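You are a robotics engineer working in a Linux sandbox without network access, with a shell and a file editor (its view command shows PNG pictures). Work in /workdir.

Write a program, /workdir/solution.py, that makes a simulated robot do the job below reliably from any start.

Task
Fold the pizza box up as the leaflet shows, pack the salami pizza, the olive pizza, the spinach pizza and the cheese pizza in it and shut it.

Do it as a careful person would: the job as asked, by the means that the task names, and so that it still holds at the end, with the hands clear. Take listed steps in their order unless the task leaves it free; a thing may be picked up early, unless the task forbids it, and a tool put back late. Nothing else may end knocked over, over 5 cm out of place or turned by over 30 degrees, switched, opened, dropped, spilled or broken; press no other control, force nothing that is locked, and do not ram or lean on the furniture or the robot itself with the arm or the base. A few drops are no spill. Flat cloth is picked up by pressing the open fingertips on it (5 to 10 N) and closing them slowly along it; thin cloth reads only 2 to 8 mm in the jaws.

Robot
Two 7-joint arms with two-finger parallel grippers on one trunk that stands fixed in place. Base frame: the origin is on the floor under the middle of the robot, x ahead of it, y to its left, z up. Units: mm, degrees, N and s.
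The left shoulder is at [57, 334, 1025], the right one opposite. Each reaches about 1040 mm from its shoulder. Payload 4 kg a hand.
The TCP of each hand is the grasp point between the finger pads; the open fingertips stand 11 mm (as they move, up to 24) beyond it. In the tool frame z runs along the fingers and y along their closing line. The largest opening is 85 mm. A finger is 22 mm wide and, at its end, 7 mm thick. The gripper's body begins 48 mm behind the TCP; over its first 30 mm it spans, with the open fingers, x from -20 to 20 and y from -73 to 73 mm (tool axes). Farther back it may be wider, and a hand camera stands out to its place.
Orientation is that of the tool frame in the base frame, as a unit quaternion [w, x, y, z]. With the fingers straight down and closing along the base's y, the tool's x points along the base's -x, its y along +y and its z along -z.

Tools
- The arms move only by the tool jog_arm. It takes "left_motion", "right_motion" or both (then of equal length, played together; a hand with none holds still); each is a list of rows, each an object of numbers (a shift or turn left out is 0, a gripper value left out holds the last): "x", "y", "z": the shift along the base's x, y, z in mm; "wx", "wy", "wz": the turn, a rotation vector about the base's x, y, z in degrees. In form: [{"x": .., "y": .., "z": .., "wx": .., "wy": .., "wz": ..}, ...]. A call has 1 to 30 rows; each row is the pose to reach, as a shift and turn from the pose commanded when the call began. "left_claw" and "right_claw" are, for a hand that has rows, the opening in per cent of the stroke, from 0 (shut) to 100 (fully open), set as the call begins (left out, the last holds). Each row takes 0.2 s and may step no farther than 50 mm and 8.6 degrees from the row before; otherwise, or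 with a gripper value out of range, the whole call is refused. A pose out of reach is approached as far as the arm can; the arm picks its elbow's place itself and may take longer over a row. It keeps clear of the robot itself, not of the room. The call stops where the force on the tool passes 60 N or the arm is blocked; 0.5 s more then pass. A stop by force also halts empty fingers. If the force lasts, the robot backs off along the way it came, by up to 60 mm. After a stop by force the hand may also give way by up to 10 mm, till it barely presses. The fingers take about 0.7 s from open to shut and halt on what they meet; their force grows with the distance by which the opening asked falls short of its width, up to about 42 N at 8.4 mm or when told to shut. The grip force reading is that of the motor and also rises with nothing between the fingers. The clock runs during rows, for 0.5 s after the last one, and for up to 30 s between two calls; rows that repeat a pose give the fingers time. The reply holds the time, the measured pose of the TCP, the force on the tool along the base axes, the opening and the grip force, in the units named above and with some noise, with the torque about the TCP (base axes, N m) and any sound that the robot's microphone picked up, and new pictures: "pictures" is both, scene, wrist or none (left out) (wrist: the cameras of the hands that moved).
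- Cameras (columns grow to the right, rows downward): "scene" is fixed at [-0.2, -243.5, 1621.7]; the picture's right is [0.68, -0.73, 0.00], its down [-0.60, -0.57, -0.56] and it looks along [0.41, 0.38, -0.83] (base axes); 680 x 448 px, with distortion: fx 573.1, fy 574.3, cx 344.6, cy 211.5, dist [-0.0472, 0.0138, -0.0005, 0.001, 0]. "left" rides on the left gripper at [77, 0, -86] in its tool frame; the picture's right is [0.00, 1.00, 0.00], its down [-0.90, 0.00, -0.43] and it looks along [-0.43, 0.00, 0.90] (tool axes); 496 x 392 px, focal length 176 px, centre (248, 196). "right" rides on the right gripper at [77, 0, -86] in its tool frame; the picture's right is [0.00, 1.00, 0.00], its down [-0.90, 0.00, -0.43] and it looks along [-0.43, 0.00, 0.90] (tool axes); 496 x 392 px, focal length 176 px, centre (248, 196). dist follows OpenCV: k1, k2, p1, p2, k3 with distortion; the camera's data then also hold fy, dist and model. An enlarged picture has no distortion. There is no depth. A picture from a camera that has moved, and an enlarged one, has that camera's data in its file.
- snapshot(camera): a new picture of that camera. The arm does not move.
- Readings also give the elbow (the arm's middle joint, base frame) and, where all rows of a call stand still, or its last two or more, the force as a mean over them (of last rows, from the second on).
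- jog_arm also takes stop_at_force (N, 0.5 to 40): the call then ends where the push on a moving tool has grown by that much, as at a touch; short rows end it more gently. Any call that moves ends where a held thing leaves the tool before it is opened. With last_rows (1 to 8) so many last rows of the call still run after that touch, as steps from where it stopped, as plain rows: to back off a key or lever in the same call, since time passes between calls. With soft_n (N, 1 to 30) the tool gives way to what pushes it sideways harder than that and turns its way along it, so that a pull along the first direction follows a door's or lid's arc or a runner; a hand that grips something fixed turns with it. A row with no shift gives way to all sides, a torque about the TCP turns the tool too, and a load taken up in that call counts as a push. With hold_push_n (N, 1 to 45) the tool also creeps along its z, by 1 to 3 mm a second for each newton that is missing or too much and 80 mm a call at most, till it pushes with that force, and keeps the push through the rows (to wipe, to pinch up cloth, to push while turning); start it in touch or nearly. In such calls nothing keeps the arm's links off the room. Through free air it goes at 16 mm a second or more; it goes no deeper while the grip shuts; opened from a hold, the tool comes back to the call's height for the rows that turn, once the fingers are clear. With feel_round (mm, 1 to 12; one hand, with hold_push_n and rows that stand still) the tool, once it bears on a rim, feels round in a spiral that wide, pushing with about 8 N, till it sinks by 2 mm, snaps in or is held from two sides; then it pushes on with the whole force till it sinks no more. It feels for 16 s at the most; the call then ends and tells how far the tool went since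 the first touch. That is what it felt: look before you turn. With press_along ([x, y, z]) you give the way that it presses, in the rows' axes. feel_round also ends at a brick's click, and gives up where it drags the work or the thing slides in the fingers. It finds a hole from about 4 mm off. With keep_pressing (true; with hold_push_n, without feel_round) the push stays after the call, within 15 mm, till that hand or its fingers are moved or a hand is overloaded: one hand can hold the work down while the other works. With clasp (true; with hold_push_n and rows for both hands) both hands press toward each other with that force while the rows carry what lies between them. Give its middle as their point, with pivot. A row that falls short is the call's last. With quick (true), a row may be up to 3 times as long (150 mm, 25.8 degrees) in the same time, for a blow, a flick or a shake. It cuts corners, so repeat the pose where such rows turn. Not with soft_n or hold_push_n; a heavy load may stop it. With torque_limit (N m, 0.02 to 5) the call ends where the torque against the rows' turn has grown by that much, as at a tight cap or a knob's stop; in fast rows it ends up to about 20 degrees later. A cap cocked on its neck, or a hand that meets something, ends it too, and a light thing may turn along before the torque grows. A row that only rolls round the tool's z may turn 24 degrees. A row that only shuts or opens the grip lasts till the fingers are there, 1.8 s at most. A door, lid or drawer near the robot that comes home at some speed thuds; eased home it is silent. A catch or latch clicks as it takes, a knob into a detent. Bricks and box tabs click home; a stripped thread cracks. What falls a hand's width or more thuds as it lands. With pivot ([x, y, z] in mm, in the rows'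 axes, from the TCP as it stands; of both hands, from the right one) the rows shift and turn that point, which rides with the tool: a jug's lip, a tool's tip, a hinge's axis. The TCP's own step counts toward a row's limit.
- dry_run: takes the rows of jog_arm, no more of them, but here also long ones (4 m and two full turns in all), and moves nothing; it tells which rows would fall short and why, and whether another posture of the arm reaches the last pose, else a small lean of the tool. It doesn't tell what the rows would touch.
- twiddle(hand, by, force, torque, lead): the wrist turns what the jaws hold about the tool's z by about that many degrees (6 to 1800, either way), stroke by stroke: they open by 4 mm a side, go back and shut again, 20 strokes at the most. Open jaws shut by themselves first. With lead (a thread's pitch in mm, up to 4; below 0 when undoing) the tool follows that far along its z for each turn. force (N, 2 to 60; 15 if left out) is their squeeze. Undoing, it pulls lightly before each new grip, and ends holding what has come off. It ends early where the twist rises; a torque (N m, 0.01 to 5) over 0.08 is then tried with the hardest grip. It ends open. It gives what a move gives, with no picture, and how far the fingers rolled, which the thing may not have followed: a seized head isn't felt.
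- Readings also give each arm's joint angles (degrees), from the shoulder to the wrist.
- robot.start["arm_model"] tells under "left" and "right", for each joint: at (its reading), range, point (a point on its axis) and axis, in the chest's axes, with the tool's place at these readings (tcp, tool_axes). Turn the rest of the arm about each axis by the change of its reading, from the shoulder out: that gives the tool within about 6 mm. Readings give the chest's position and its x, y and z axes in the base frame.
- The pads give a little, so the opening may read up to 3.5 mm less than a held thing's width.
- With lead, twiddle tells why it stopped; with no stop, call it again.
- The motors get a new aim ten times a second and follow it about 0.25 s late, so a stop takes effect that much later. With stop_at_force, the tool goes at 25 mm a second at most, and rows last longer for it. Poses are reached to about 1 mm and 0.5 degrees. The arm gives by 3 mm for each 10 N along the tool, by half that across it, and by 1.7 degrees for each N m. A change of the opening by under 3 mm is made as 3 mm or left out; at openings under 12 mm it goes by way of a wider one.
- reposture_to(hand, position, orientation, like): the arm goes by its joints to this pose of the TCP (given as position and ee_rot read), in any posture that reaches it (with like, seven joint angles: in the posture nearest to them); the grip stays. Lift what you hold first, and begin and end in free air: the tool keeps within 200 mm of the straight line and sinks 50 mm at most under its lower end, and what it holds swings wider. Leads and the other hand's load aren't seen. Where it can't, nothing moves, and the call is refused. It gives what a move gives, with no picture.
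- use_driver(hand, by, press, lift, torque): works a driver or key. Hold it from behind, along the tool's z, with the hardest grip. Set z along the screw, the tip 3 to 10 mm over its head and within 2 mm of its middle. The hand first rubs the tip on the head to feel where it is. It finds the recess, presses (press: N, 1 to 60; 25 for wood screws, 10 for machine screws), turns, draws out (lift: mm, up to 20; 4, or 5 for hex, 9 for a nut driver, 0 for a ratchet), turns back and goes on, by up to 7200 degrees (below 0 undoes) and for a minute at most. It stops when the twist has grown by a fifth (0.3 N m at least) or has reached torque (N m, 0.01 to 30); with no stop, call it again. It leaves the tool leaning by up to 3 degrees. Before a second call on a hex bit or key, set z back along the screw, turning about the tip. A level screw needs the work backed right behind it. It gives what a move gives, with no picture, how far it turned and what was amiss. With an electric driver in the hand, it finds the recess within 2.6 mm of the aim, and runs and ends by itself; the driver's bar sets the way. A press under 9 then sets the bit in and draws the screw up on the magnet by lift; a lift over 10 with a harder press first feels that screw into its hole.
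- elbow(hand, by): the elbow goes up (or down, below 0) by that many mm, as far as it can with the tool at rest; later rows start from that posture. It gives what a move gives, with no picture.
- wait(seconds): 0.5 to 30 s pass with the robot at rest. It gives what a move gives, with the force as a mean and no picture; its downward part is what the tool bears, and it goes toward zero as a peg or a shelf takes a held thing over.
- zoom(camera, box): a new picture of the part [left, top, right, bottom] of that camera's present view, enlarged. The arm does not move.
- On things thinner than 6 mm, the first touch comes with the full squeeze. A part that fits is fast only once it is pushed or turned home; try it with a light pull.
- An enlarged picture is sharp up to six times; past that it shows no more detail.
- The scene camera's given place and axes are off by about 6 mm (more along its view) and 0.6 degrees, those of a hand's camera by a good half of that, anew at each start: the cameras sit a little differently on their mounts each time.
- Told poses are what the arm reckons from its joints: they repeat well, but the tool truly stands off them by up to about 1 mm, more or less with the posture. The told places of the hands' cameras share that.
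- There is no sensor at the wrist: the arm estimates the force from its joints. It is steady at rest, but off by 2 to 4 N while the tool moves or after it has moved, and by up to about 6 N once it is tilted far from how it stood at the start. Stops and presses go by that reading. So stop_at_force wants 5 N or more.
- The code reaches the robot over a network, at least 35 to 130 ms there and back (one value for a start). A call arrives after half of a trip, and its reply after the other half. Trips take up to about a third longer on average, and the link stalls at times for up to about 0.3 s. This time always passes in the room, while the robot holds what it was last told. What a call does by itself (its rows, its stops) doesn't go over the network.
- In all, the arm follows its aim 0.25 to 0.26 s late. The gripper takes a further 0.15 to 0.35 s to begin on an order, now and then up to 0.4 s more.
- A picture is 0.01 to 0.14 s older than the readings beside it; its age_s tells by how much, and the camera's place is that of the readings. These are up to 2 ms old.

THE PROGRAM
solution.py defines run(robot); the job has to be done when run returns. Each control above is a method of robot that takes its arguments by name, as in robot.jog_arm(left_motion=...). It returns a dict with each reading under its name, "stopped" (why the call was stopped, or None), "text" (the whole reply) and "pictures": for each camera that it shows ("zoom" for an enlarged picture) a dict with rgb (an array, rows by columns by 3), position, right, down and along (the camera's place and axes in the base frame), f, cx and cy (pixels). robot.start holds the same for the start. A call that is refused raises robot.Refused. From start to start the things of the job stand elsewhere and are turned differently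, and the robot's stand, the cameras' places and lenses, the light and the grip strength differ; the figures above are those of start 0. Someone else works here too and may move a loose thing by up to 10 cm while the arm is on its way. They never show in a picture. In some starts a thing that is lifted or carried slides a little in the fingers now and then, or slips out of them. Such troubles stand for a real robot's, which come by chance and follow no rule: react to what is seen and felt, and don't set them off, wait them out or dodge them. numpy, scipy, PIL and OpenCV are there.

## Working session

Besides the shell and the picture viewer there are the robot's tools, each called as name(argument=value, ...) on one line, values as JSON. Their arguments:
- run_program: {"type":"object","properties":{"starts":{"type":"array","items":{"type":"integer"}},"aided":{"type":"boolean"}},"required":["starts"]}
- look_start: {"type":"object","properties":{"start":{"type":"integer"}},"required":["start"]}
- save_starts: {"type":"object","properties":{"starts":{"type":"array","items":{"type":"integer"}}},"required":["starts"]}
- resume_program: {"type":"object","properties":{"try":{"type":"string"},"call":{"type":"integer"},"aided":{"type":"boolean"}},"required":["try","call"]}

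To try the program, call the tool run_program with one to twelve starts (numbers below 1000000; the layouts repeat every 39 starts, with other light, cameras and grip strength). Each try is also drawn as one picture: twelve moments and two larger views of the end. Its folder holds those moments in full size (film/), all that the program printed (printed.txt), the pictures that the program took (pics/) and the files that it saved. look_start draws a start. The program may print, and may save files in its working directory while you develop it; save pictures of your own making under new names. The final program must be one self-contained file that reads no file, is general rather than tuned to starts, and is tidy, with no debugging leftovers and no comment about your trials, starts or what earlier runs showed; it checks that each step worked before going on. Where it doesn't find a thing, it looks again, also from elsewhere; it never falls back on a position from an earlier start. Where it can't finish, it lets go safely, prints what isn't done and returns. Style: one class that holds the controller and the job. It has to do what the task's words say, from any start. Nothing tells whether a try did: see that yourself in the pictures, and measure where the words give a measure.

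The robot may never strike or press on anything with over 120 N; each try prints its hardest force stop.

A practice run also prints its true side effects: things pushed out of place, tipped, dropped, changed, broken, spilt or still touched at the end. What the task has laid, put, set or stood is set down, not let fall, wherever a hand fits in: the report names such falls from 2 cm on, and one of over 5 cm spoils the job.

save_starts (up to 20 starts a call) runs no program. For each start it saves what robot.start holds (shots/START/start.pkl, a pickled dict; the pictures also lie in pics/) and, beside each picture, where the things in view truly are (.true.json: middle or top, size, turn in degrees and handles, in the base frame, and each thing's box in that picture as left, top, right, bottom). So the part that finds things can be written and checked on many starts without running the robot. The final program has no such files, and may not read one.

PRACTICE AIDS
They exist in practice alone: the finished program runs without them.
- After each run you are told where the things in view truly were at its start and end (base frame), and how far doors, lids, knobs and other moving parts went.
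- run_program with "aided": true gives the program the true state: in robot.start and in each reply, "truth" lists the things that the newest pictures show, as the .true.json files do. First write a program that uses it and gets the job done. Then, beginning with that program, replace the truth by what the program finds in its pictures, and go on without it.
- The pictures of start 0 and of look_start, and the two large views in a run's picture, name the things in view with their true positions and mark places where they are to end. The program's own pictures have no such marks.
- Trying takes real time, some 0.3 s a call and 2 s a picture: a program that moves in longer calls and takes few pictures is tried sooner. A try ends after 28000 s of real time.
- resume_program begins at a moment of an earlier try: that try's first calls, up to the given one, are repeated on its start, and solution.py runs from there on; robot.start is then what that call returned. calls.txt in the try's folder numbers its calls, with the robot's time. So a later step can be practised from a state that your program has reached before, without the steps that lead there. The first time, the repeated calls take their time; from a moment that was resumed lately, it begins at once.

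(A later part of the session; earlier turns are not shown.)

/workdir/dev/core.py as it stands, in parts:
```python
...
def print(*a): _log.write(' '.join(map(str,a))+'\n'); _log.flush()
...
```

```bash
cd /workdir && for r in 028 029 030; do echo == $r; cat runs/${r}_start18/log.txt | cut -c1-200; done
```

```text
== 028
      T: box [415.0, 120.0, 741.0] yaw 11.0 tilt 0 Lfront_ear=78.5 Lback_ear=80.7 Rback_ear=76.2 Lside=79.8 Rside=78.7 Rfront_ear=79.1
      T: Lfront_ear=78.4
frame [414.6 119.6] 11.07
#1 127s nudge R [-103.8  -49.3   28.8 -269.9   -0.2   15.2] F[-3.1  2.1  1.3] o0.0 
      T: Lside=92.0 Lfront_ear=78.3 wall_top=0.1
#2 128s  R [-124.7  -49.9   84.1 -270.1    0.1   15.1] F[ 0.2  1.4 -2.2] o0.0 
      T: Lside=86.7
#3 130s  R [  -0.  -129.    89.4 -270.     0.1   15.1] F[ 0.2  1.8 -1.4] o0.0 
#4 134s nudge R [ 104.6  -48.6   29.8 -270.1    0.4   15.2] F[ 4.7  4.3 -4.1] o0.0 
      T: box [415.0, 119.0, 741.0] yaw 11.0 tilt 0 Rside=92.0
#5 136s  R [ 124.8  -50.2   83.3 -270.     0.1   15.1] F[ 0.2  2.1 -2.3] o0.0 
      T: Rside=84.8
#6 141s  R [  50.5 -138.8  104.8 -109.3    0.1    6.1] F[-0.8  2.1 -1.4] o0.0 
#7 145s  R [  -0.4 -199.8  118.9    0.1   -0.1    0. ] F[-0.2  2.3 -2.4] o0.0 
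#8 146s  R [   0.2 -172.3   75.    -0.     0.1    3.9] F[ 0.8  3.4 -0.1] o60.0 
#9 148s  R [  -0.  -172.9    0.7    0.2    0.     4.1] F[ 0.6  1.2 -2.4] o60.0 
#10 150s table R [  -0.2 -172.9   -3.     0.1    0.     4. ] F[-1.8  1.1 -0.3] o60.0 stopped in row 6 (right hand): touch
#11 152s edge R [   0.9 -167.1   -4.4   -0.4   -0.1    2.5] F[ -2.6 -13.8   6.3] o62.4 
      T: wall_top=-0.0
#12 156s lift R [   1.1 -128.9   41.7   -0.     0.1    3.3] F[-3.5 -3.1  6.2] o61.2 
      T: inner_wall=70.5 wall_top=11.6
#13 157s off False d0=0.5 R [   0.  -173.3   39.1    0.2    0.1    4.3] F[-0.3  1.4 -2. ] o60.0 
      T: inner_wall=33.1 wall_top=1.8 front_wall=0.7
frame [415.  119.4] 11.2
#14 158s  R [ -45.  -245.1   49.2    0.1    0.1   -0.4] F[-0.2 -0.9 -1.9] o42.0 
#15 161s up R [ -45.3 -141.6   70.    -0.1   -0.    -0.5] F[-2.   0.1 -2. ] o42.0 
      T: inner_wall=60.4 wall_top=11.0 Lfront_ear=81.9 front_wall=52.4 Lside=82.8 Rside=82.5 Rfront_ear=81.7
#16 162s a-6 75 R [ -44.5 -123.4   71.    -0.     0.2    9.9] F[-2.8 -0.5 -1.4] o42.4 
      T: inner_wall=54.7 wall_top=9.3 Lfront_ear=84.5 front_wall=65.3 Lside=81.9 Rside=81.3 Rfront_ear=84.3
#17 163s a10 73 R [ -44.6 -106.2   66.     0.1    0.2   17.9] F[ 2.4  1.1 -1.2] o42.4 
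      T: inner_wall=55.8 wall_top=9.4 Lfront_ear=87.0 front_wall=76.9 Rside=81.1 Rfront_ear=86.8
#18 164s a22 68 R [-44.8 -92.8  59.1   0.1   0.2  23.9] F[2.3 3.6 0.7] o42.4 
      T: inner_wall=55.5 Lfront_ear=89.3 front_wall=88.5 Rfront_ear=89.3
#19 164s a29 61 R [-44.8 -86.1  52.1  -0.1   0.4  25.9] F[2.7 0.5 1.1] o42.4 
      T: wall_top=12.1 Lfront_ear=91.6 inner_wall=63.3 front_wall=90.7 Rfront_ear=91.5
#20 165s a32 54 R [-44.6 -83.2  45.5  -0.1   0.4  26. ] F[2.3 0.8 0.1] o42.4 
      T: Lfront_ear=95.4 wall_top=14.7 inner_wall=73.8 front_wall=91.1 Lside=81.8 Rside=81.0 Rfront_ear=94.7
#21 166s a33 46 R [-44.6 -81.9  39.3  -0.2   0.2  24.3] F[0.6 3.6 3.1] o42.8 
      T: Lfront_ear=96.7 wall_top=15.5 inner_wall=86.3 front_wall=91.3 Rfront_ear=95.8
#22 167s a33 38 R [-44.6 -82.5  34.1  -0.2   0.2  18.2] F[2.2 2.4 4.1] o42.8 
      T: Lfront_ear=92.3 wall_top=13.8 inner_wall=100.6 front_wall=90.7 Lside=82.2 Rside=82.2 Rfront_ear=92.4
#23 168s a32 30 R [-45.2 -83.3  28.7  -0.    0.2  10.4] F[1.  4.8 5.7] o42.8 
      T: Lfront_ear=90.7 wall_top=13.3 inner_wall=108.9 front_wall=90.4 Lside=82.6 Rside=82.6 Rfront_ear=90.7
#24 168s a31 24 R [-44.9 -83.8  27.3   0.2   0.    3.9] F[-2.1  3.1 10.9] o42.8 
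      T: Lfront_ear=90.9 wall_top=15.9 inner_wall=110.7 front_wall=90.6 Lside=83.1 Rside=83.1 Rfront_ear=90.9
#25 170s close R [-44.8 -83.   26.5   0.1   0.3   0.2] F[-4.5  5.1 10. ] o33.1 
      T: Lfront_ear=89.5 inner_wall=114.1 wall_top=20.6 front_wall=89.4 Lside=83.9 Rside=83.9 Rfront_ear=89.5
#26 171s close R [-44.9 -87.   26.5  -0.1   0.2   0.6] F[-1.7  4.6 10.6] o24.8 
      T: wall_top=27.8 inner_wall=117.6 front_wall=89.5 Lside=85.1 Rside=85.1
#27 172s close R [-44.9 -90.2  26.6  -0.1   0.2   0.1] F[-2.   3.4 11. ] o18.4 
      T: Lfront_ear=89.6 wall_top=37.2 inner_wall=119.9 front_wall=89.8 Lside=86.3 Rside=86.3 Rfront_ear=89.6
#28 174s  L [ -3.3  24.7  24.7 270.   -0.8 -29.9] F[ 1.5 -1.4 -1.1] o19.2 stopped in row 2 (left hand): the held thing left the tool; the commanded pose is now the measured one
      T: Lfront_ear=89.9 wall_top=44.2 inner_wall=122.4 front_wall=90.4 Lside=87.2 Rside=87.2 Rfront_ear=89.9
#29 175s  L [ -2.8  25.3  90.5 270.1  -0.6 -29.9] F[ 1.6 -0.6 -0.3] o19.2 
      T: box [415.0, 119.0, 742.0] yaw 11.0 tilt 0 wall_top=44.3 inner_wall=122.3
#30 177s  L [ 60.5 -91.9  61.9 269.8 -20.    0. ] F[ 0.9 -0.6  0.4] o0.0 
      T: wall_top=44.4 inner_wall=122.6 Lside=87.4 Rside=87.4
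#31 shot 1 roll
#32 180s top L [ 60.8 -92.3  54.3 269.8 -19.9  -0.2] F[-3.6  3.6 24.6] o0.0 
      T: box [416.0, 120.0, 742.0] yaw 11.0 tilt 1 Lfront_ear=89.6 wall_top=54.9 inner_wall=115.8 Rfront_ear=89.6 front_wall=89.8 Lside=87.7 Rside=87.7
#33 182s close R [-44.7 -94.3  24.9  -0.5   0.1  -0.5] F[-2.1 -1.9 -0.9] o9.2 
      T: box [416.0, 120.0, 743.0] yaw 11.0 tilt 1 Lfront_ear=90.0 wall_top=58.9 inner_wall=120.5 Rfront_ear=90.0 front_wall=90.5 Rside=87.9 Lside=87.9
#34 shot 2 roll
      T: inner_wall=120.4
#35 shot 3 roll
      T: wall_top=59.0
#36 184s  R [-45.1 -92.2  25.   -0.1  -0.3   0.1] F[ 0.1  3.5 -1. ] o34.0 
      T: box [417.0, 120.0, 742.0] yaw 11.0 tilt 0 Lfront_ear=89.3 wall_top=60.9 inner_wall=87.6 Rfront_ear=89.3 front_wall=87.1
#37 186s  R [-45.8 -92.2 103.8  -0.1  -0.2   0. ] F[-2.2  1.7 -1.2] o34.0 
      T: box [416.0, 119.0, 742.0] yaw 11.0 tilt 0 Rfront_ear=89.2 wall_top=61.2 inner_wall=73.4 front_wall=85.3 Lfront_ear=89.2 Rside=87.8 Lside=87.8
#38 187s  L [ 59.2 -91.5  71.8 269.8 -19.9   0.1] F[ 0.1 -0.7 -0.3] o0.0 
      T: box [415.0, 123.0, 742.0] yaw 11.0 tilt 0 Rfront_ear=83.2 inner_wall=72.6 wall_top=32.8 front_wall=51.7 Lfront_ear=84.7 Rside=84.8 Lside=86.6 Rback_ear=76.1 Lback_ear=80.6
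#39 188s  L [ 59.9 -91.9 150.  269.9 -19.8  -0. ] F[ 1.5 -1.4  0.3] o0.0 
#40 shot 4 end
#41 shot 5 end
== 029
      T: box [415.0, 119.0, 741.0] yaw 11.0 tilt 0 Lfront_ear=90.9 wall_top=15.9 inner_wall=110.7 front_wall=90.6 Lback_ear=80.7 Rback_ear=76.2 Lside=83.1 Rside=83.1 Rfront_ear=90.9
      T: wall_top=16.2
frame [415.2 119.2] 11.01
#1 171s lower R [-44.8 -84.8  18.9   0.    0.6  -0.2] F[-1.9  5.1 18. ] o29.2 g18 
      T: Lfront_ear=89.5 inner_wall=115.0 wall_top=31.8 front_wall=89.4 Lside=85.2 Rside=85.2 Rfront_ear=89.5
#2 173s lower R [-45.5 -87.    2.9   0.    0.3  -0.3] F[-1.3  4.9 -0.7] o25.6 g2 stopped in row 3 (right hand): the held thing left the tool; the commanded pose is now the measured one
      T: Lfront_ear=89.6 inner_wall=116.6 front_wall=89.6 wall_top=41.4 Lside=86.8 Rside=86.8 Rfront_ear=89.6
#3 175s close R [-44.7 -92.3   6.4   0.1  -0.1   0. ] F[-1.8  5.9 -0.9] o14.4 g7 stopped in row 3 (right hand): the held thing left the tool; the commanded pose is now the measured one
      T: Lfront_ear=89.9 inner_wall=123.7 front_wall=90.5 wall_top=48.1 Lside=87.5 Rside=87.5 Rfront_ear=89.9
#4 176s  L [ -3.2  25.1  24.7 270.2  -0.6 -30. ] F[ 1.8 -0.9 -0.5] o19.2 g0 stopped in row 2 (left hand): the held thing left the tool; the commanded pose is now the measured one
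      T: box [415.0, 119.0, 742.0] yaw 11.0 tilt 0 inner_wall=121.8 wall_top=50.9 Lside=87.6 Rside=87.6
#5 177s  L [ -3.   25.6  89.6 270.2  -0.5 -29.9] F[ 2.5  0.  -1.3] o19.2 g0 
      T: inner_wall=121.6 wall_top=51.3
#6 180s  L [ 59.8 -92.3  62.2 270.  -20.1  -0. ] F[ 0.7 -1.2  1. ] o0.0 g35 
      T: inner_wall=121.3 front_wall=90.4 wall_top=51.7 Lside=87.7 Rside=87.7
#7 181s top L [ 60.4 -93.   54.  269.9 -20.1  -0.3] F[-3.3  4.  25.6] o0.0 g34 
      T: box [415.0, 119.0, 743.0] yaw 11.0 tilt 1 Lfront_ear=89.7 inner_wall=118.5 front_wall=90.2 wall_top=55.3 Rfront_ear=89.7 Lside=87.8 back_wall=-1.2
#8 184s top L [ 60.5 -93.5  52.5 269.7 -20.3  -0.4] F[-6.9  6.9 44.6] o0.0 g34 
      T: box [416.0, 119.0, 743.0] yaw 11.0 tilt 1 Lfront_ear=89.6 inner_wall=105.0 front_wall=89.5 Rfront_ear=89.6 wall_top=70.2 Lside=88.3 Rside=88.3 back_wall=-1.3
wait []
      T: box [418.0, 118.0, 742.0] yaw 10.0 tilt 1 inner_wall=104.9 back_wall=-0.7
#10 191s close R [-43.8 -95.2   6.5  -0.5   0.2  -0.3] F[-0.8 -2.7 -0.1] o9.6 g39 
      T: box [418.0, 118.0, 742.0] yaw 10.0 tilt 0 inner_wall=106.0 front_wall=89.8 wall_top=74.4 Lside=88.5 Rside=88.5 back_wall=-0.3
#11 193s open R [-45.7 -94.3   6.5   0.    0.2  -0.3] F[-0.1 -0.6  1.5] o13.7 g2 heard: click, click
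      T: box [419.0, 118.0, 744.0] yaw 10.0 tilt 2 inner_wall=90.0 front_wall=89.5 wall_top=90.5 Lside=89.2 Rside=89.2 back_wall=-1.9
#12 194s up R [-46.1 -94.1  15.6   0.1   0.2  -0.2] F[-1.1  0.9 -2.5] o13.2 g1 
      T: box [419.0, 119.0, 744.0] yaw 10.0 tilt 1 wall_top=90.9 inner_wall=89.6 Lside=89.3 Rside=89.3 back_wall=-1.8
#13 196s close R [-45.3 -95.   16.   -0.8   0.3  -0. ] F[-1.7 -2.1 -0.6] o9.6 g45 
      T: box [419.0, 119.0, 742.0] yaw 10.0 tilt 0 wall_top=91.1 inner_wall=89.5 back_wall=-0.4
#14 198s drag R [-45.2 -95.   15.7  -0.7   0.5  -0.3] F[-10.6 -11.3  39.7] o9.6 g45 
      T: Lfront_ear=89.7 Rfront_ear=89.7 wall_top=92.9 front_wall=90.1 inner_wall=87.7 Lside=89.5 Rside=89.5 back_wall=-0.6
#15 shot 1 roll
      T: wall_top=93.0 Lside=89.6 Rside=89.6
#16 shot 2 roll
      T: wall_top=93.1 inner_wall=87.6
#17 201s  R [-45.  -95.1  15.9  -1.1   0.5   0.3] F[-1.6  1.  -1. ] o34.0 g0 
      T: box [420.0, 118.0, 746.0] yaw 10.0 tilt 3 Lfront_ear=89.6 wall_top=94.0 inner_wall=86.5 front_wall=89.4 Lside=89.7 Rside=89.7 back_wall=-2.3
#18 202s  R [-45.6 -93.6  75.7  -0.1   0.2  -0. ] F[-3.   0.6 -0.7] o34.0 g0 
      T: wall_top=94.1 inner_wall=86.4
#19 203s  L [ 60.  -92.4  56.4 269.9 -20.   -0.1] F[ 0.6 -1.1 -0.3] o0.0 g35 
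      T: box [417.0, 120.0, 742.0] yaw 10.0 tilt 0 wall_top=92.6 inner_wall=86.5 Rback_ear=76.1 Lback_ear=80.6 back_wall=-0.0
#20 204s  L [ 59.6 -91.8 150.3 269.9 -19.9   0. ] F[ 0.4 -0.5  0.7] o0.0 g34 
#21 shot 3 end
#22 shot 4 end
== 030
      T: box [417.0, 120.0, 742.0] yaw 10.0 tilt 0 wall_top=92.6 Lfront_ear=89.6 front_wall=89.4 inner_wall=86.5 Rside=89.7 Lside=89.7 Rback_ear=76.1 Lback_ear=80.6
frame [417.  120.4] 9.63
#1 207s  L [109.7 290.6 119.4 269.9  -0.1 -15. ] F[ 1.  -0.9 -0.2] o0.0 g34 R [ -0.2 121.  149.5 -90.1  -0.2  30.1] F[ 1.9  4.  -2.4] o34.0 g0 
#2 209s  R [ -0.  200.7  10.  -90.   -0.2  30. ] F[-0.4  3.3 -2.4] o19.9 g0 
#3 211s hold R [  2.6 203.2   7.1 -89.8   0.3  31.1] F[-7.3 -7.5 37.4] o19.9 g10 
      T: box [418.0, 123.0, 742.0] yaw 9.0 tilt 0 Llid_wing=0.1 Rlid_wing=0.1
#4 214s  L [102.2 253.9  79.2 269.9  -3.9 -14.7] F[ 1.3 -0.6 -0.4] o60.0 g0 
#5 215s  L [102.1 254.    3.  269.9  -4.  -14.7] F[ 1.9  0.4 -0.7] o60.0 g0 
      T: lid=0.1
#6 217s table L [102.6 254.    0.  269.9  -3.9 -14.7] F[ 0.8 -0.1  0. ] o60.4 g0 stopped in row 8 (left hand): touch
#7 219s edge L [ 96.6 256.1  -0.9 269.7  -2.5 -14.4] F[16.9  0.7 -0.2] o61.9 g7 
      T: box [419.0, 125.0, 742.0] yaw 10.0 tilt 0 Rlid_wing=0.5
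#8 222s lift L [ 80.9 256.5  30.1 270.   -2.5 -14.3] F[11.3  1.9  2.9] o61.6 g6 
      T: Rlid_wing=50.3 back_wall=-0.1
#9 223s off True d0=-0.4 L [103.4 254.   26.2 269.8  -4.1 -14.7] F[ 1.4 -0.2 -0.2] o60.0 g0 
      T: Rlid_wing=21.8
frame [419.2 125. ] 10.09
#10 224s  L [147.9 265.   45.6 270.2  -0.1 -15.1] F[ 1.3 -0.9 -0.3] o0.0 g36 
#11 228s over L [ 72.4 265.7  21.8 270.2   0.7 -15. ] F[ 7.4 -0.8  2.1] o0.0 g36 
      T: Rlid_wing=138.2
#12 230s press L [ 67.9 265.4  11.5 270.3   0.1 -14.9] F[-0.9  1.1  5.9] o0.0 g36 
      T: Rlid_wing=163.2 lid_flap=0.1
      T: box [420.0, 125.0, 742.0] yaw 10.0 tilt 0 Rlid_wing=165.0
#14 244s off L [127.5 264.8  72.8 269.6   0.1 -15. ] F[ 1.1  0.8 -0.6] o0.0 g36 
      T: Rlid_wing=98.9
#15 247s  L [ 60.2 339.9  97.7 179.8  -0.   -0.2] F[1.  0.3 1. ] o0.0 g37 
      T: Llid_wing=0.2
#16 248s  L [  0.1 343.1  74.3 179.7   0.3  -4.1] F[ 1.4  1.  -0.6] o60.0 g0 
#17 249s  L [ -0.3 342.8  -2.  180.1  -0.3  -4.2] F[ 0.8  0.8 -1.2] o60.0 g0 
#18 251s table L [ -0.1 343.6  -5.  180.1  -0.1  -4.2] F[ 0.3 -0.9  0.9] o60.4 g1 stopped in row 7 (left hand): touch
#19 253s edge L [  1.5 335.9  -3.8 180.6  -0.   -2.9] F[-2.6 15.3  6.6] o61.9 g9 
      T: lid_flap=0.0
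#20 256s lift L [  1.5 321.9  26.  180.6   0.1  -2.9] F[-1.2 13.6  8.3] o61.9 g9 
      T: lid_flap=49.1
#21 257s off True d0=-1.8 L [  0.  344.8  22.3 180.1  -0.3  -4.2] F[-0.1  0.1  0.1] o60.0 g0 
      T: lid_flap=21.3
frame [420. 125.] 10.11
#22 258s  L [ -0.1 388.8  45.6 179.8   0.    0.1] F[ 0.8  0.5 -1.2] o0.0 g36 
#23 262s over L [  0.2 309.6  19.8 179.9   0.1   0.3] F[-0.2  4.6  0.2] o0.0 g36 
      T: lid_flap=142.8
#24 264s press L [  1.  307.5   6.7 179.6   0.2   0.1] F[0.7 0.2 3.9] o0.0 g36 
      T: lid_flap=169.9
      T: lid_flap=170.9
#26 278s off L [ -0.9 369.5  73.  180.2   0.1   0.1] F[-0.1  0.8  0.9] o0.0 g36 
      T: lid_flap=102.7
#27 279s  R [ -1.  197.    7.8 -90.4   0.3  30.3] F[0.3 4.6 1.7] o19.9 g0 
      T: box [419.0, 122.0, 742.0] yaw 10.0 tilt 0 lid=0.0 back_wall=-0.0 lid_flap=102.6
#28 280s  R [ -2.4 195.   74.5 -90.3   0.2  30. ] F[ 2.3  3.  -2.2] o19.6 g0 stopped in row 3 (right hand): the held thing left the tool; the commanded pose is now the measured one
      T: box [419.0, 121.0, 742.0] yaw 10.0 tilt 0
frame [419.  121.2] 10.26
#29 shot 1 a
#30 284s  L [ -2.  290.8 117.7 270.   -0.2 -30.1] F[ 2.5 -1.  -0.9] o0.0 g36 R [-110.8  200.7  119.4  -90.1   -0.1   20. ] F[ 0.3  3.5 -0.2] o19.6 g0 
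#31 285s  L [ -1.7 270.2   8.4 269.9  -0.3 -30.3] F[ 2.7 -0.6  1.4] o19.9 g0 
#32 287s hold L [ -1.3 270.3   7.5 269.7  -0.  -30.6] F[-0.3  1.  43.9] o20.8 g4 
      T: box [419.0, 122.0, 742.0] yaw 10.0 tilt 0
#33 289s  R [-104.2  227.1   80.4  -90.2    3.9   20. ] F[-0.1  2.9 -2.5] o59.5 g0 
#34 290s  R [-103.3  227.5    4.2  -90.2    3.9   20. ] F[ 1.5  3.8 -1.6] o59.5 g0 
#35 293s table R [-103.1  227.9    0.4  -90.3    3.9   20. ] F[ 1.3  3.1 -0.8] o59.5 g0 stopped in row 9 (right hand): touch
      T: Rlid_wing=98.8 Rside=89.6 inner_wall=86.6
#36 295s edge R [-94.1 229.2  -1.  -89.6   2.2  19.8] F[-16.2  -0.4   6.1] o61.9 g10 
      T: Llid_wing=0.0
#37 297s lift R [-94.4 228.4   1.8 -89.7   2.1  19.5] F[-0.3  4.7 -1.9] o60.0 g1 stopped in row 6 (right hand): the held thing left the tool; the commanded pose is now the measured one
      T: box [421.0, 122.0, 742.0] yaw 10.0 tilt 0 Llid_wing=2.9
#38 298s off False d0=-2.9 R [-123.9  227.9    2.8  -89.7    2.5   19.6] F[ 1.   2.1 -1.6] o59.5 g0 
      T: Llid_wing=1.8
frame [421.1 122.2] 10.33
#39 300s  R [-148.   215.6   45.   -90.    -0.4   20.1] F[ 0.6  4.8 -2.9] o0.0 g33 
#40 303s over R [-68.3 215.5  19.1 -90.   -0.4  20.1] F[ 0.2  2.3 -0.3] o0.0 g34 
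#41 305s press R [-67.7 216.2   5.3 -89.9  -0.3  20.1] F[-2.1 -3.4 13.9] o0.0 g35 
      T: Lside=89.6
#43 319s off R [-128.   213.9   65.2  -90.    -0.1   20.2] F[ 2.2 -0.  -2.8] o0.0 g33 
#44 320s  L [ -3.5 270.6  22.9 269.9  -0.2 -30. ] F[ 1.7 -0.4 -1.2] o19.9 g0 
      T: box [421.0, 123.0, 742.0] yaw 11.0 tilt 0 Llid_wing=1.4
#45 321s  L [ -4.5 270.2 150.3 270.   -0.1 -29.9] F[ 1.   0.  -1.4] o19.9 g0 
frame [420.9 122.8] 10.48
#46 shot 2 b
#47 shot 3 b
#48 shot 4 b
```

```bash
cd /workdir && for r in 035 036; do echo == $r; cat runs/${r}_start18/log.txt | cut -c1-200; done; cat runs/036_start18/printed.txt | head -20; sed -n '/^def roll/,/^def run/p' runs/028_start18/solution.py
```

```text
== 035
      T: box [420.0, 125.0, 742.0] yaw 10.0 tilt 0 lid_flap=49.1 lid=0.1 back_wall=-0.1 Rlid_wing=98.9 Rback_ear=76.1 Lback_ear=80.6 Llid_wing=0.2 Rside=89.7 Lside=89.7 inner_wall=86.5
frame [420. 125.] 10.1
#1 257s  L [ -1.7 380.4  41.  179.4  -0.3  -1. ] F[ 0.7 -0.3  0.2] o0.0 g36 
      T: lid_flap=21.0
#2 261s over L [ -1.2 321.2  18.3 179.4  -0.2  -0.7] F[0.7 5.9 0.3] o0.0 g36 
      T: lid_flap=129.7
#3 262s off L [ -1.7 360.4  71.3 179.3  -0.3  -1. ] F[ 0.2 -0.6 -1.4] o0.0 g36 
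      T: lid_flap=65.6
#4 263s  R [ -1.  197.4   7.7 -90.3   0.2  30.4] F[2.  3.9 3.8] o19.6 g0 
      T: box [419.0, 122.0, 742.0] yaw 10.0 tilt 0 lid=0.0 back_wall=-0.0
#5 264s  R [ -2.1 195.7  74.7 -90.3   0.2  30. ] F[ 4.3  3.2 -3. ] o19.6 g0 stopped in row 3 (right hand): the held thing left the tool; the commanded pose is now the measured one
      T: box [419.0, 121.0, 742.0] yaw 10.0 tilt 0 wall_top=92.6
frame [419.1 121.5] 10.3
#6 268s  L [ -1.4 281.8 115.8 269.9   1.  -30.4] F[ 1.1 -0.6 -0.8] o0.0 g36 R [-110.9  200.4  119.   -90.    -0.    19.8] F[-0.1  3.8 -2. ] o19.6 g0 
#7 270s  L [ -1.4 262.    8.  269.7   1.  -30.6] F[ 4.1 -2.2  7.2] o19.9 g0 
#8 271s hold L [ -1.9 262.    7.6 269.8   1.  -30.9] F[-0.8 -0.1 43.9] o20.8 g3 
#9 273s  R [-103.4  226.8   80.2  -90.     5.6   20.1] F[-1.5  3.1 -1.8] o59.5 g0 
#10 274s  R [-103.5  227.5    4.7  -90.     5.5   20. ] F[ 2.3  4.5 -2.3] o59.5 g0 
#11 277s table R [-103.5  227.     1.5  -90.     5.5   19.9] F[-0.2  2.4 -0.1] o59.5 g0 stopped in row 9 (right hand): touch
#12 279s edge R [-94.  228.6   0.1 -89.4   3.6  19.7] F[-15.   -0.8   7.5] o61.9 g11 
      T: Llid_wing=0.0
#13 282s lift R [-77.2 227.7  28.5 -89.4   3.9  19.7] F[-15.3  -2.8   5.9] o61.9 g9 
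      T: box [426.0, 123.0, 742.0] yaw 11.0 tilt 0 Llid_wing=45.9
#14 283s off True d0=-2.9 R [-95.6 227.   26.7 -90.    5.5  20. ] F[ 0.9  3.6 -1.9] o59.5 g0 
      T: Llid_wing=19.8
frame [426.1 123.3] 10.93
#15 284s  R [-146.4  214.8   45.3  -90.    -0.1   19.9] F[ 1.   3.8 -2.3] o0.0 g36 
#16 288s over R [-72.9 216.3  20.6 -89.8  -0.7  19.9] F[-5.9  4.1  0.7] o0.0 g36 
      T: Llid_wing=138.5
#17 290s press R [-66.7 216.4   8.4 -89.9   0.   20.2] F[0.3 0.6 8.9] o0.0 g35 
      T: Llid_wing=172.0 Rlid_wing=98.8
      T: Rside=89.6 inner_wall=86.6
#19 300s off R [-129.   213.7   67.4  -90.1   -0.    20. ] F[ 0.1  5.  -1.4] o0.0 g36 
      T: Llid_wing=102.7
#20 301s  R [-108.2  115.6   63.4  -90.1    0.2    9.8] F[0.5 1.3 0.6] o52.4 g0 
#21 304s ear R [-91.   82.8   4.5 -90.1   0.1   9.8] F[-0.1  0.8 -2.5] o52.4 g0 
      T: Lback_ear=138.3
#22 306s pinch R [-89.8  83.1   8.4 -90.1  -0.    9.6] F[ 1.4  2.6 -1. ] o6.0 g1 
      T: Lback_ear=172.0 Lside=89.5
#24 310s off R [-89.9  71.6  67.3 -90.1   0.    9.5] F[-1.2  2.6 -2.5] o18.0 g0 
      T: lid=0.7 Lback_ear=102.9 back_wall=-0.9
#25 312s  R [107.1 116.   62.9 -90.1  -0.    9.6] F[ 0.3  4.5 -1.9] o52.0 g0 
      T: Lback_ear=98.1 Rfront_ear=89.6
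#26 315s ear R [ 89.   82.4   4.7 -90.1   0.    9.5] F[-0.4  3.1 -1.4] o52.0 g1 
      T: Rback_ear=134.7 lid=0.0 back_wall=-0.0
#27 317s pinch R [ 90.1  82.5   8.5 -90.3   0.5   9.7] F[ 2.   5.1 -2.4] o6.5 g2 
      T: Rback_ear=170.6 lid=0.3 Rside=89.8 back_wall=-0.4
#29 322s off R [ 88.6  72.2  67.5 -90.3  -0.2   9.8] F[-0.2  2.6 -1.8] o18.4 g0 
      T: lid=1.1 Rback_ear=98.6 Rside=89.6 back_wall=-1.4
#30 322s  L [ -5.9 262.1  23.5 269.2   1.  -30.4] F[ 1.4 -1.1 -1.5] o18.8 g0 stopped in row 2 (left hand): the held thing left the tool; the commanded pose is now the measured one
      T: box [426.0, 124.0, 742.0] yaw 11.0 tilt 0 lid=0.9 Rback_ear=97.3 back_wall=-1.2
#31 324s  L [ -6.2 262.  150.1 269.2   1.  -30.3] F[ 2.  -1.2 -0.7] o18.8 g0 
frame [425.6 123.5] 11.1
#32 325s  L [ 84.1 300.6 119.5 270.2   0.  -30.1] F[ 2.3 -1.3 -0.6] o18.8 g0 R [ -1.8 -40.2 112.8 -90.2  -0.   34.7] F[-0.6  5.2 -3. ] o18.4 g0 
      T: front_wall=89.4
#33 327s  R [ -1.3 -31.3   8.7 -90.1  -0.5  34.9] F[ 2.1  3.4 -0.4] o18.4 g0 stops so far: 1, the hardest at 60 N | stopped in row 4 (right hand): the force on the tool passed its limit at 60 N (the r
      T: box [426.0, 124.0, 741.0] yaw 11.0 tilt 0 Rback_ear=97.2
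#34 329s hold R [ -0.7 -31.3   8.2 -89.9  -0.5  35.2] F[-3.6 -1.1 24.9] o19.6 g4 stops so far: 1, the hardest at 60 N
frame [425.9 123.7] 10.93
#35 330s  L [ 85.3 269.6  17.1 270.1  -0.1 -35.1] F[ 2.8 -0.1 -0.7] o34.0 g0 stops so far: 1, the hardest at 60 N
      T: lid=-0.8
#36 332s pinch L [ 85.3 270.   17.4 270.3   0.1 -35. ] F[5.2 0.3 0.1] o2.9 g40 stops so far: 1, the hardest at 60 N
      T: Rlid_wing=90.1 lid=-0.7
#37 335s raise L [ 84.1 193.2 147.1 270.2   0.   17.7] F[-1.6  4.  -1.1] o3.1 g39 stops so far: 1, the hardest at 60 N
      T: box [426.0, 125.0, 741.0] yaw 12.0 tilt 0 Rlid_wing=90.6 lid=3.3
#38 337s back L [ 86.6 260.4  63.7 270.    0.6 -19.8] F[2.4 1.6 0.5] o2.9 g39 stops so far: 1, the hardest at 60 N
      T: box [427.0, 125.0, 741.0] yaw 11.0 tilt 0 Rlid_wing=90.7 lid=-0.4
#39 339s  L [ 85.4 259.9  62.6 270.1   0.2 -20.3] F[ 1.3  0.5 -0.8] o34.0 g0 stops so far: 1, the hardest at 60 N
      T: Rlid_wing=90.6 lid=-0.9
#40 340s  L [ 84.8 242.7 124.3 270.2   0.2 -19.9] F[ 1.9  0.5 -0.5] o34.0 g0 stops so far: 1, the hardest at 60 N
#41 342s  L [ -0.5 354.9  29.9 270.2   0.    0.2] F[ 0.4  0.3 -0.5] o0.0 g36 stops so far: 1, the hardest at 60 N
      T: Llid_wing=102.6
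#42 346s up L [  0.2  73.3 208.5 270.2   0.1   0.1] F[ 1.   1.9 -0.1] o0.0 g35 stops so far: 1, the hardest at 60 N
      T: lid_flap=66.0 lid=12.1
      T: back_wall=90.8
#45 367s back L [  0.5 329.5 259.7 270.2   0.2  -0. ] F[ 0.5  0.6 -0.5] o0.0 g36 stops so far: 1, the hardest at 60 N
      T: wall_top=92.5 lid_flap=65.9 back_wall=39.6 lid=-0.3
#47 369s  R [ -1.3 -32.5  25.8 -90.   -0.7  34.9] F[ 4.   4.2 -0.7] o18.4 g0 stops so far: 1, the hardest at 60 N
      T: back_wall=39.5 lid=-0.4
#48 370s  R [ -1.4 -32.9 120.9 -90.1  -0.6  34.8] F[ 2.3  6.  -1.4] o18.4 g0 stops so far: 1, the hardest at 60 N
frame [426.8 124.6] 11.04
#50 372s  R [   0.1 -200.2  140.8  -44.9    0.1    0.2] F[-0.7  2.9 -2.1] o18.4 g0 stops so far: 1, the hardest at 60 N
#51 375s  R [-136.  -375.6   12.2  -15.1   -0.1    0.1] F[-0.3  2.4 -1.5] o66.5 g0 stops so far: 1, the hardest at 60 N
#52 377s grip R [-135.  -375.    11.7  -15.1    0.     0.1] F[ 0.3  2.5 -3.9] o50.9 g1 stops so far: 1, the hardest at 60 N
#53 378s up R [-135.7 -375.3  112.4  -15.1    0.     0.1] F[-2.2  0.5 -2.4] o50.9 g1 stops so far: 1, the hardest at 60 N
#54 382s down R [ 35.9  39.    5.4 -90.2  -0.2   0. ] F[-0.2  1.6  0.7] o50.9 g0 stops so far: 1, the hardest at 60 N
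#55 384s  R [ 35.9  39.    5.4 -90.2  -0.2   0. ] F[-0.3  1.3  0.5] o57.6 g0 stops so far: 1, the hardest at 60 N
#56 385s left R [ 35.4  40.6 111.1 -90.2   0.    0.2] F[-2.   2.3 -1.4] o57.6 g0 stops so far: 1, the hardest at 60 N
#57 388s  R [-119.3 -293.1   12.2  -13.    -0.1    0. ] F[-1.4  1.8 -1. ] o65.5 g0 stops so far: 1, the hardest at 60 N
#58 390s grip R [-118.2 -293.7   12.3  -13.    -0.1   -0.1] F[-1.7  2.7 -0.7] o49.2 g1 stops so far: 1, the hardest at 60 N
#59 392s up R [-118.  -293.1  112.3  -13.     0.     0. ] F[-0.7  2.  -2.5] o48.8 g1 stops so far: 1, the hardest at 60 N
#60 396s down R [-36.4  39.7   5.6 -89.9   0.1   0.2] F[-1.8  1.4 -3.1] o49.2 g1 stops so far: 1, the hardest at 60 N
#61 397s  R [-36.4  39.7   5.8 -89.9   0.1   0.2] F[-1.6  1.4 -2.7] o58.0 g0 stops so far: 1, the hardest at 60 N
#62 398s left R [-35.8  39.9 110.5 -89.9   0.3   0.2] F[ 0.9  2.5 -0.6] o58.0 g0 stops so far: 1, the hardest at 60 N
#63 402s  R [ -24.1 -399.1   12.2  -10.9   -0.1   -0.1] F[-2.9  1.8 -1. ] o66.0 g0 stops so far: 1, the hardest at 60 N
#64 404s grip R [ -24.2 -398.8   12.9  -10.9   -0.1   -0.1] F[-2.2  1.8 -0.7] o47.2 g2 stops so far: 1, the hardest at 60 N
#65 405s up R [ -24.4 -399.5  112.4  -10.9   -0.1   -0.1] F[-0.6  1.7 -1.9] o47.2 g1 stops so far: 1, the hardest at 60 N
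#66 409s down R [ 36.  -36.    5.5 -89.9   0.4   0. ] F[-1.5  2.9 -0.7] o47.2 g1 stops so far: 1, the hardest at 60 N
#67 411s  R [ 36.  -36.2   5.5 -89.9   0.    0.3] F[-1.2  1.1 -0.3] o58.0 g0 stops so far: 1, the hardest at 60 N
#68 412s left R [ 35.6 -36.3 109.  -89.9   0.    0.2] F[-1.3  2.8 -1.9] o58.0 g0 stops so far: 1, the hardest at 60 N
#69 417s  R [  -6.6 -317.7   12.1   -9.     0.     0.1] F[-1.   3.1 -1.4] o66.0 g0 stops so far: 1, the hardest at 60 N
#70 419s grip R [  -6.4 -317.5   13.    -9.     0.1    0.1] F[-1.7  2.4 -0.1] o43.9 g3 stops so far: 1, the hardest at 60 N
#71 420s up R [  -6.6 -316.4  112.6   -9.     0.1    0.1] F[-1.   1.9 -2.8] o43.9 g3 stops so far: 1, the hardest at 60 N
#72 424s down R [-36.  -36.9   6.3 -90.    0.1   0.1] F[-1.   3.1  0. ] o43.9 g3 stops so far: 1, the hardest at 60 N
#73 426s  R [-36.  -36.9   6.4 -90.    0.1   0.1] F[-1.1  2.9  0.6] o58.0 g0 stops so far: 1, the hardest at 60 N
#74 428s left R [-36.  -36.5 110.  -90.2   0.1   0.1] F[-0.5  3.3 -2.2] o57.6 g0 stops so far: 1, the hardest at 60 N
#75 430s  R [  -0.7 -199.8  140.1  -44.8    0.2    0. ] F[-0.1  3.1 -0.5] o58.0 g0 stops so far: 1, the hardest at 60 N
#76 shot 1 packed
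      T: Lfront_ear=89.6
[('salami pizza', array([  36. ,   42.3,   13. , -180. ,    0. ,    0. ])), ('olive pizza', array([ -36.6,   41.2,   13. , -180. ,    0. ,    0. ])), ('spinach pizza', array([  36.3,  -34.2,   13. , -
== 036
      T: box [427.0, 125.0, 741.0] yaw 11.0 tilt 0 Lside=89.5 lid_flap=65.9 Lback_ear=98.1 Rside=89.6 Rback_ear=97.2 back_wall=39.5 lid=-0.4 Llid_wing=102.6 Rlid_wing=90.6
frame [426.9 124.6] 11.12
#1 434s  L [ -0.2 324.5  75.1 180.2  -0.1 -29.9] F[ 1.7 -0.1 -1. ] o85.2 g0 R [  -4.4 -135.9  119.  -248.5    0.1   26.7] F[ 1.8  5.  -4.2] o0.0 g36 stops so far: 1, the hardest at 60 N
#2 436s  L [ -0.2 324.5  75.  180.   -0.1 -29.9] F[ 1.2 -0.3 -0.9] o85.2 g0 R [   0.1 -120.    25.2 -269.9    0.2   29.9] F[ 2.8  4.2 -1.4] o0.0 g36 stops so far: 1, the hardest at 60 N
#3 437s  R [  -0.2 -108.8   23.1 -269.9    0.2   29.9] F[ 2.8  1.8 -2.2] o0.0 g36 stops so far: 1, the hardest at 60 N
      T: back_wall=39.4
#4 442s swing L [ -0.8  80.5  60.3 180.1  -0.1 -30.2] F[1.8 1.  1.4] o85.2 g0 stops so far: 1, the hardest at 60 N
      T: box [427.0, 124.0, 741.0] yaw 11.0 tilt 0 back_wall=90.8 lid=47.7 Llid_wing=102.5 lid_flap=65.8
      T: wall_top=92.5 front_wall=89.4 lid=47.5
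#6 444s low L [ -0.6  56.8  42.7 180.1  -0.1 -30. ] F[ 1.9 -1.   1.1] o85.2 g0 stops so far: 1, the hardest at 60 N
      T: box [427.0, 125.0, 741.0] yaw 11.0 tilt 0 lid=69.6
#7 shot 1 low
      T: inner_wall=86.6 lid=69.5 Lfront_ear=89.6
#8 445s  R [   0.4 -129.3   75.5 -269.9    0.2   29.9] F[ 0.7  4.  -4.2] o0.0 g36 stops so far: 1, the hardest at 60 N
      T: lid=69.3
#9 448s tuck R [   0.1  -85.3   72.6 -269.9    0.1   29.8] F[ 1.7  2.  -1.8] o0.0 g35 stops so far: 1, the hardest at 60 N
      T: lid_flap=109.8 lid=66.4
#10 shot 2 tuck
#11 450s down L [ -0.2  56.1  33.4 180.    0.  -30.6] F[1.4 0.8 6.2] o85.2 g1 R [   0.1  -85.8   58.6 -269.9    0.1   29.8] F[ 2.6  1.1 -3.7] o0.0 g35 stops so far: 1, the hardest at 60 N
      T: lid_flap=117.6 back_wall=88.8 lid=78.2
#12 shot 3 down
#13 452s round R [  -0.   -59.    90.1 -269.9    0.2   29.9] F[ 1.8  5.1 -1.3] o0.0 g36 stops so far: 1, the hardest at 60 N
      T: back_wall=88.4 lid_flap=93.0 lid=80.8
#15 455s press R [   0.2  -59.2   49.3 -269.9    0.3   30.1] F[-1.6  1.3 11.5] o0.0 g35 stops so far: 1, the hardest at 60 N
      T: back_wall=87.5 lid_flap=85.2 lid=94.5 Lback_ear=89.4 Rback_ear=90.1 Llid_wing=102.3 Lside=89.6
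#17 457s  L [ -0.9  86.9 130.4 180.    0.  -29.9] F[ 2.   0.  -1.5] o85.2 g0 stops so far: 1, the hardest at 60 N
      T: lid_flap=85.1 lid=94.6
#18 shot 4 press
#19 460s  R [   0.1  -60.   143.1 -269.9    0.1   30. ] F[ 2.4  3.4 -3.8] o0.0 g36 stops so far: 1, the hardest at 60 N
      T: back_wall=87.6 lid=94.5 Lback_ear=89.5 lid_flap=85.2
#20 shot 5 end
#22 shot 6 end
def roll(s,h='right',yaw=0,U=-45):
    B=s.B
    P=lambda x,z,l,op=42:corner(s,B(U,-96.6+x,1.5+z,yaw,0,l),op/2,op,(0,1))
    for x,z,l in ((-6,75,10),(10,73,18),(22,68,24),(29,61,26),(32,54,26),(33,46,24),(33,38,18),(32,30,10),(31,24,3)):
        s.R(P(x,z,l),tag='a%d %d'%(x,z))
    for o,c in ((30,9),(19,6),(13,4)):
        q=B(U,-96.6+c,20,yaw); s.R(q,q,q,rc=o/.85,tag='close')
    unhold(s,'left',90)
    s.L(B(60,-40,90,270,-20,0),B(60,-92,80,270,-20,0),B(60,-92,62,270,-20,0),lc=0)
    s.shot('roll',cam='right')
    s.push('left',25,(0,0,-1),rows=10,keep_pressing=True,tag='top')
    q=B(U,-96.6+3.3,20,yaw); s.R(q,q,q,rc=0,tag='close')
    s.shot('roll'); s.shot('roll',cam='right')
    s.R(q,q,q,rc=40); s.rel('right',(0,0,80)); unhold(s,'left',150); s.shot('end'); s.shot('end',cam='right')
def run(robot):
```

```bash
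cd /workdir && ls runs/036_start18/pics | head -8; cat runs/036_start18/calls.txt | tail -3; python3 - <<'E'
import pickle,numpy as np,json,glob
for i in range(39):
    s=pickle.load(open(f'shots/{i}/start.pkl','rb'))
    T={}
    for f in glob.glob(f'shots/{i}/pics/*.true.json'):
        for t in json.load(open(f))['things']: T[t['name']]=t
    P=[(n[:2],t['centre'][:2],t['size'],t['yaw']) for n,t in T.items() if n.endswith(' pizza')]
    print(i,np.round(s['left_position']),np.round(s['right_position']),s['chest position'],round(s['pictures']['left']['f']),T['pizza box']['size'],T['pizza box']['foot_top_z'],' '.join('%s%d,%d'%(p[0],*p[1]) for p in P), {tuple(p[2]) for p in P})
E
```

```text
232_scene.json
232_scene.png
237_scene.json
237_scene.png
239_zoom.json
239_zoom.png
242_zoom.json
242_zoom.png
206 459.8 s zoom
207 480.4 s wait
208 480.5 s zoom
0 [ 467.  279. 1018.] [ 534. -232.  980.] [-0.0, -0.0, 1024.7] 176 [183.0, 193.0, 3.0] [740.0, 743.0] sa407,-132 ol405,-48 sp521,-129 ch519,-45 {(51.0, 71.0, 19.0)}
1 [ 512.  181. 1002.] [ 505. -200.  991.] [0.2, -0.2, 1024.8] 176 [183.0, 193.0, 3.0] [740.0, 743.0] sa388,-183 ol402,-100 sp500,-202 ch514,-119 {(51.0, 71.0, 19.0)}
2 [ 508.  192. 1019.] [ 457. -294. 1054.] [-0.1, -0.1, 1024.9] 176 [183.0, 193.0, 3.0] [740.0, 743.0] sa328,-239 ol328,-155 sp442,-240 ch442,-156 {(51.0, 71.0, 19.0)}
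3 [ 415.  199. 1079.] [ 440. -134. 1066.] [0.2, -0.1, 1024.8] 176 [183.0, 193.0, 3.0] [740.0, 743.0] sa436,-169 ol444,-85 sp549,-180 ch558,-96 {(51.0, 71.0, 19.0)}
4 [512. 362. 982.] [ 443. -121. 1058.] [0.2, 0.1, 1024.8] 176 [183.0, 193.0, 3.0] [740.0, 743.0] sa367,-116 ol380,-34 sp479,-135 ch493,-52 {(51.0, 71.0, 19.0)}
5 [ 505.  201. 1057.] [ 554. -292.  984.] [0.1, -0.1, 1024.8] 176 [183.0, 193.0, 3.0] [740.0, 743.0] sa434,-181 ol435,-97 sp548,-183 ch549,-99 {(51.0, 71.0, 19.0)}
6 [506. 445. 978.] [ 534. -101.  978.] [-0.0, 0.2, 1024.8] 176 [183.0, 193.0, 3.0] [740.0, 743.0] sa352,-92 ol349,-8 sp466,-87 ch463,-3 {(51.0, 71.0, 19.0)}
7 [ 374.   40. 1034.] [ 503. -374. 1022.] [0.2, -0.1, 1025.0] 176 [183.0, 193.0, 3.0] [740.0, 743.0] sa333,-238 ol323,-154 sp447,-224 ch437,-141 {(51.0, 71.0, 19.0)}
8 [ 450.   98. 1056.] [ 531. -334. 1009.] [-0.0, 0.1, 1024.8] 176 [183.0, 193.0, 3.0] [740.0, 743.0] sa476,-257 ol467,-173 sp590,-244 ch580,-161 {(51.0, 71.0, 19.0)}
9 [ 517.  344. 1055.] [ 468. -574. 1052.] [0.0, 0.1, 1024.8] 176 [183.0, 193.0, 3.0] [740.0, 743.0] sa442,-78 ol451,6 sp556,-90 ch564,-6 {(51.0, 71.0, 19.0)}
10 [ 376.   16. 1002.] [ 460. -426. 1058.] [0.0, -0.1, 1024.8] 176 [183.0, 193.0, 3.0] [740.0, 743.0] sa291,-288 ol289,-204 sp405,-286 ch403,-202 {(51.0, 71.0, 19.0)}
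11 [561. 422. 989.] [ 450.  -95. 1070.] [-0.0, 0.1, 1024.7] 176 [183.0, 193.0, 3.0] [740.0, 743.0] sa334,-141 ol323,-58 sp447,-126 ch436,-43 {(51.0, 71.0, 19.0)}
12 [504. 203. 985.] [ 430. -164. 1078.] [0.0, -0.1, 1024.8] 176 [183.0, 193.0, 3.0] [740.0, 743.0] sa365,-147 ol363,-63 sp479,-144 ch477,-60 {(51.0, 71.0, 19.0)}
13 [ 457.  294. 1020.] [ 526. -136. 1027.] [0.0, 0.1, 1024.9] 176 [183.0, 193.0, 3.0] [740.0, 743.0] sa432,-132 ol430,-48 sp546,-128 ch544,-44 {(51.0, 71.0, 19.0)}
14 [ 500.  312. 1059.] [ 436. -148. 1063.] [0.2, -0.0, 1024.8] 176 [183.0, 193.0, 3.0] [740.0, 743.0] sa348,-132 ol348,-48 sp462,-132 ch462,-48 {(51.0, 71.0, 19.0)}
15 [ 549.  370. 1012.] [ 526. -134. 1012.] [0.0, 0.2, 1024.9] 176 [183.0, 193.0, 3.0] [740.0, 743.0] sa410,-120 ol414,-36 sp524,-126 ch528,-42 {(51.0, 71.0, 19.0)}
16 [545. 310. 997.] [ 432. -159. 1072.] [-0.1, -0.1, 1025.0] 176 [183.0, 193.0, 3.0] [740.0, 743.0] sa444,-76 ol451,8 sp558,-86 ch565,-2 {(51.0, 71.0, 19.0)}
17 [ 529.  126. 1021.] [ 461. -288. 1027.] [0.2, 0.1, 1024.8] 176 [183.0, 193.0, 3.0] [740.0, 743.0] sa290,-186 ol289,-102 sp404,-183 ch402,-99 {(51.0, 71.0, 19.0)}
18 [456.  55. 985.] [ 475. -264. 1003.] [-0.3, -0.1, 1024.7] 176 [183.0, 193.0, 3.0] [740.0, 743.0] sa366,-270 ol367,-186 sp480,-272 ch481,-188 {(51.0, 71.0, 19.0)}
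19 [ 505.  201. 1029.] [ 425. -175. 1073.] [0.1, 0.1, 1024.8] 176 [183.0, 193.0, 3.0] [740.0, 743.0] sa493,-185 ol484,-102 sp607,-173 ch598,-90 {(51.0, 71.0, 19.0)}
20 [ 464.  284. 1066.] [ 512. -182. 1011.] [0.2, 0.1, 1024.7] 176 [183.0, 193.0, 3.0] [740.0, 743.0] sa427,-71 ol436,13 sp540,-83 ch549,1 {(51.0, 71.0, 19.0)}
21 [496. 222. 985.] [ 437. -145. 1046.] [0.1, 0.2, 1024.8] 176 [183.0, 193.0, 3.0] [740.0, 743.0] sa443,-168 ol449,-84 sp556,-177 ch563,-93 {(51.0, 71.0, 19.0)}
22 [531. 274. 985.] [ 524. -143. 1009.] [0.0, -0.0, 1024.9] 176 [183.0, 193.0, 3.0] [740.0, 743.0] sa415,-68 ol429,15 sp528,-86 ch541,-3 {(51.0, 71.0, 19.0)}
23 [ 523.  147. 1015.] [ 504. -202.  984.] [-0.1, 0.0, 1024.8] 176 [183.0, 193.0, 3.0] [740.0, 743.0] sa348,-191 ol348,-107 sp462,-191 ch462,-107 {(51.0, 71.0, 19.0)}
24 [ 487.  395. 1076.] [ 454.  -74. 1074.] [0.1, 0.0, 1024.9] 176 [183.0, 193.0, 3.0] [740.0, 743.0] sa395,-80 ol394,4 sp509,-79 ch508,5 {(51.0, 71.0, 19.0)}
25 [ 545.  296. 1003.] [ 454.  -74. 1045.] [0.1, -0.0, 1024.7] 176 [183.0, 193.0, 3.0] [740.0, 743.0] sa380,-100 ol380,-16 sp494,-101 ch494,-17 {(51.0, 71.0, 19.0)}
26 [ 506.  199. 1017.] [ 491. -234. 1019.] [-0.1, 0.1, 1024.8] 176 [183.0, 193.0, 3.0] [740.0, 743.0] sa424,-106 ol432,-190 sp311,-116 ch318,-200 {(51.0, 71.0, 19.0)}
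27 [ 489.  236. 1050.] [ 490. -238. 1035.] [0.0, -0.0, 1024.9] 176 [183.0, 193.0, 3.0] [740.0, 743.0] sa455,-93 ol441,-176 sp342,-74 ch329,-157 {(51.0, 71.0, 19.0)}
28 [531. 117. 977.] [ 446. -309. 1080.] [0.1, 0.1, 1024.8] 176 [183.0, 193.0, 3.0] [740.0, 743.0] sa355,-298 ol356,-214 sp469,-300 ch470,-216 {(51.0, 71.0, 19.0)}
29 [484. 247. 988.] [ 422. -183. 1081.] [0.1, 0.2, 1024.9] 176 [183.0, 193.0, 3.0] [740.0, 743.0] sa584,-37 ol596,-121 sp472,-53 ch483,-136 {(51.0, 71.0, 19.0)}
30 [537.  83. 976.] [ 460. -290. 1054.] [-0.1, 0.0, 1024.8] 176 [183.0, 193.0, 3.0] [740.0, 743.0] sa515,-274 ol511,-191 sp629,-270 ch625,-186 {(51.0, 71.0, 19.0)}
31 [ 510.  188. 1018.] [ 482. -249. 1043.] [0.1, -0.1, 1024.8] 176 [183.0, 193.0, 3.0] [740.0, 743.0] sa486,-240 ol482,-156 sp599,-235 ch596,-151 {(51.0, 71.0, 19.0)}
32 [511. 184. 978.] [ 514. -177.  996.] [0.1, 0.1, 1024.8] 176 [183.0, 193.0, 3.0] [740.0, 743.0] sa419,-143 ol421,-59 sp533,-146 ch535,-62 {(51.0, 71.0, 19.0)}
33 [ 440.  136. 1059.] [ 528. -338.  972.] [-0.1, -0.0, 1024.9] 176 [183.0, 193.0, 3.0] [740.0, 743.0] sa606,-155 ol599,-239 sp493,-145 ch486,-229 {(51.0, 71.0, 19.0)}
34 [501. 212. 997.] [ 516. -170.  988.] [-0.0, -0.1, 1024.9] 176 [183.0, 193.0, 3.0] [740.0, 743.0] sa306,-189 ol293,-106 sp419,-171 ch406,-88 {(51.0, 71.0, 19.0)}
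35 [ 424.  341. 1066.] [ 535.  -95. 1000.] [-0.1, -0.1, 1024.9] 176 [183.0, 193.0, 3.0] [740.0, 743.0] sa372,-69 ol381,15 sp485,-82 ch495,2 {(51.0, 71.0, 19.0)}
36 [530. 268. 975.] [ 455.  -68. 1058.] [-0.1, 0.2, 1024.7] 176 [183.0, 193.0, 3.0] [740.0, 743.0] sa542,-86 ol529,-3 sp655,-68 ch642,15 {(51.0, 71.0, 19.0)}
37 [ 502.  206. 1032.] [ 503. -207.  982.] [0.1, 0.1, 1024.8] 176 [183.0, 193.0, 3.0] [740.0, 743.0] sa421,-150 ol412,-66 sp535,-137 ch526,-54 {(51.0, 71.0, 19.0)}
38 [ 534.  100. 1016.] [ 516. -349. 1005.] [0.1, 0.1, 1024.8] 176 [183.0, 193.0, 3.0] [740.0, 743.0] sa380,-239 ol375,-155 sp494,-232 ch488,-148 {(51.0, 71.0, 19.0)}
```

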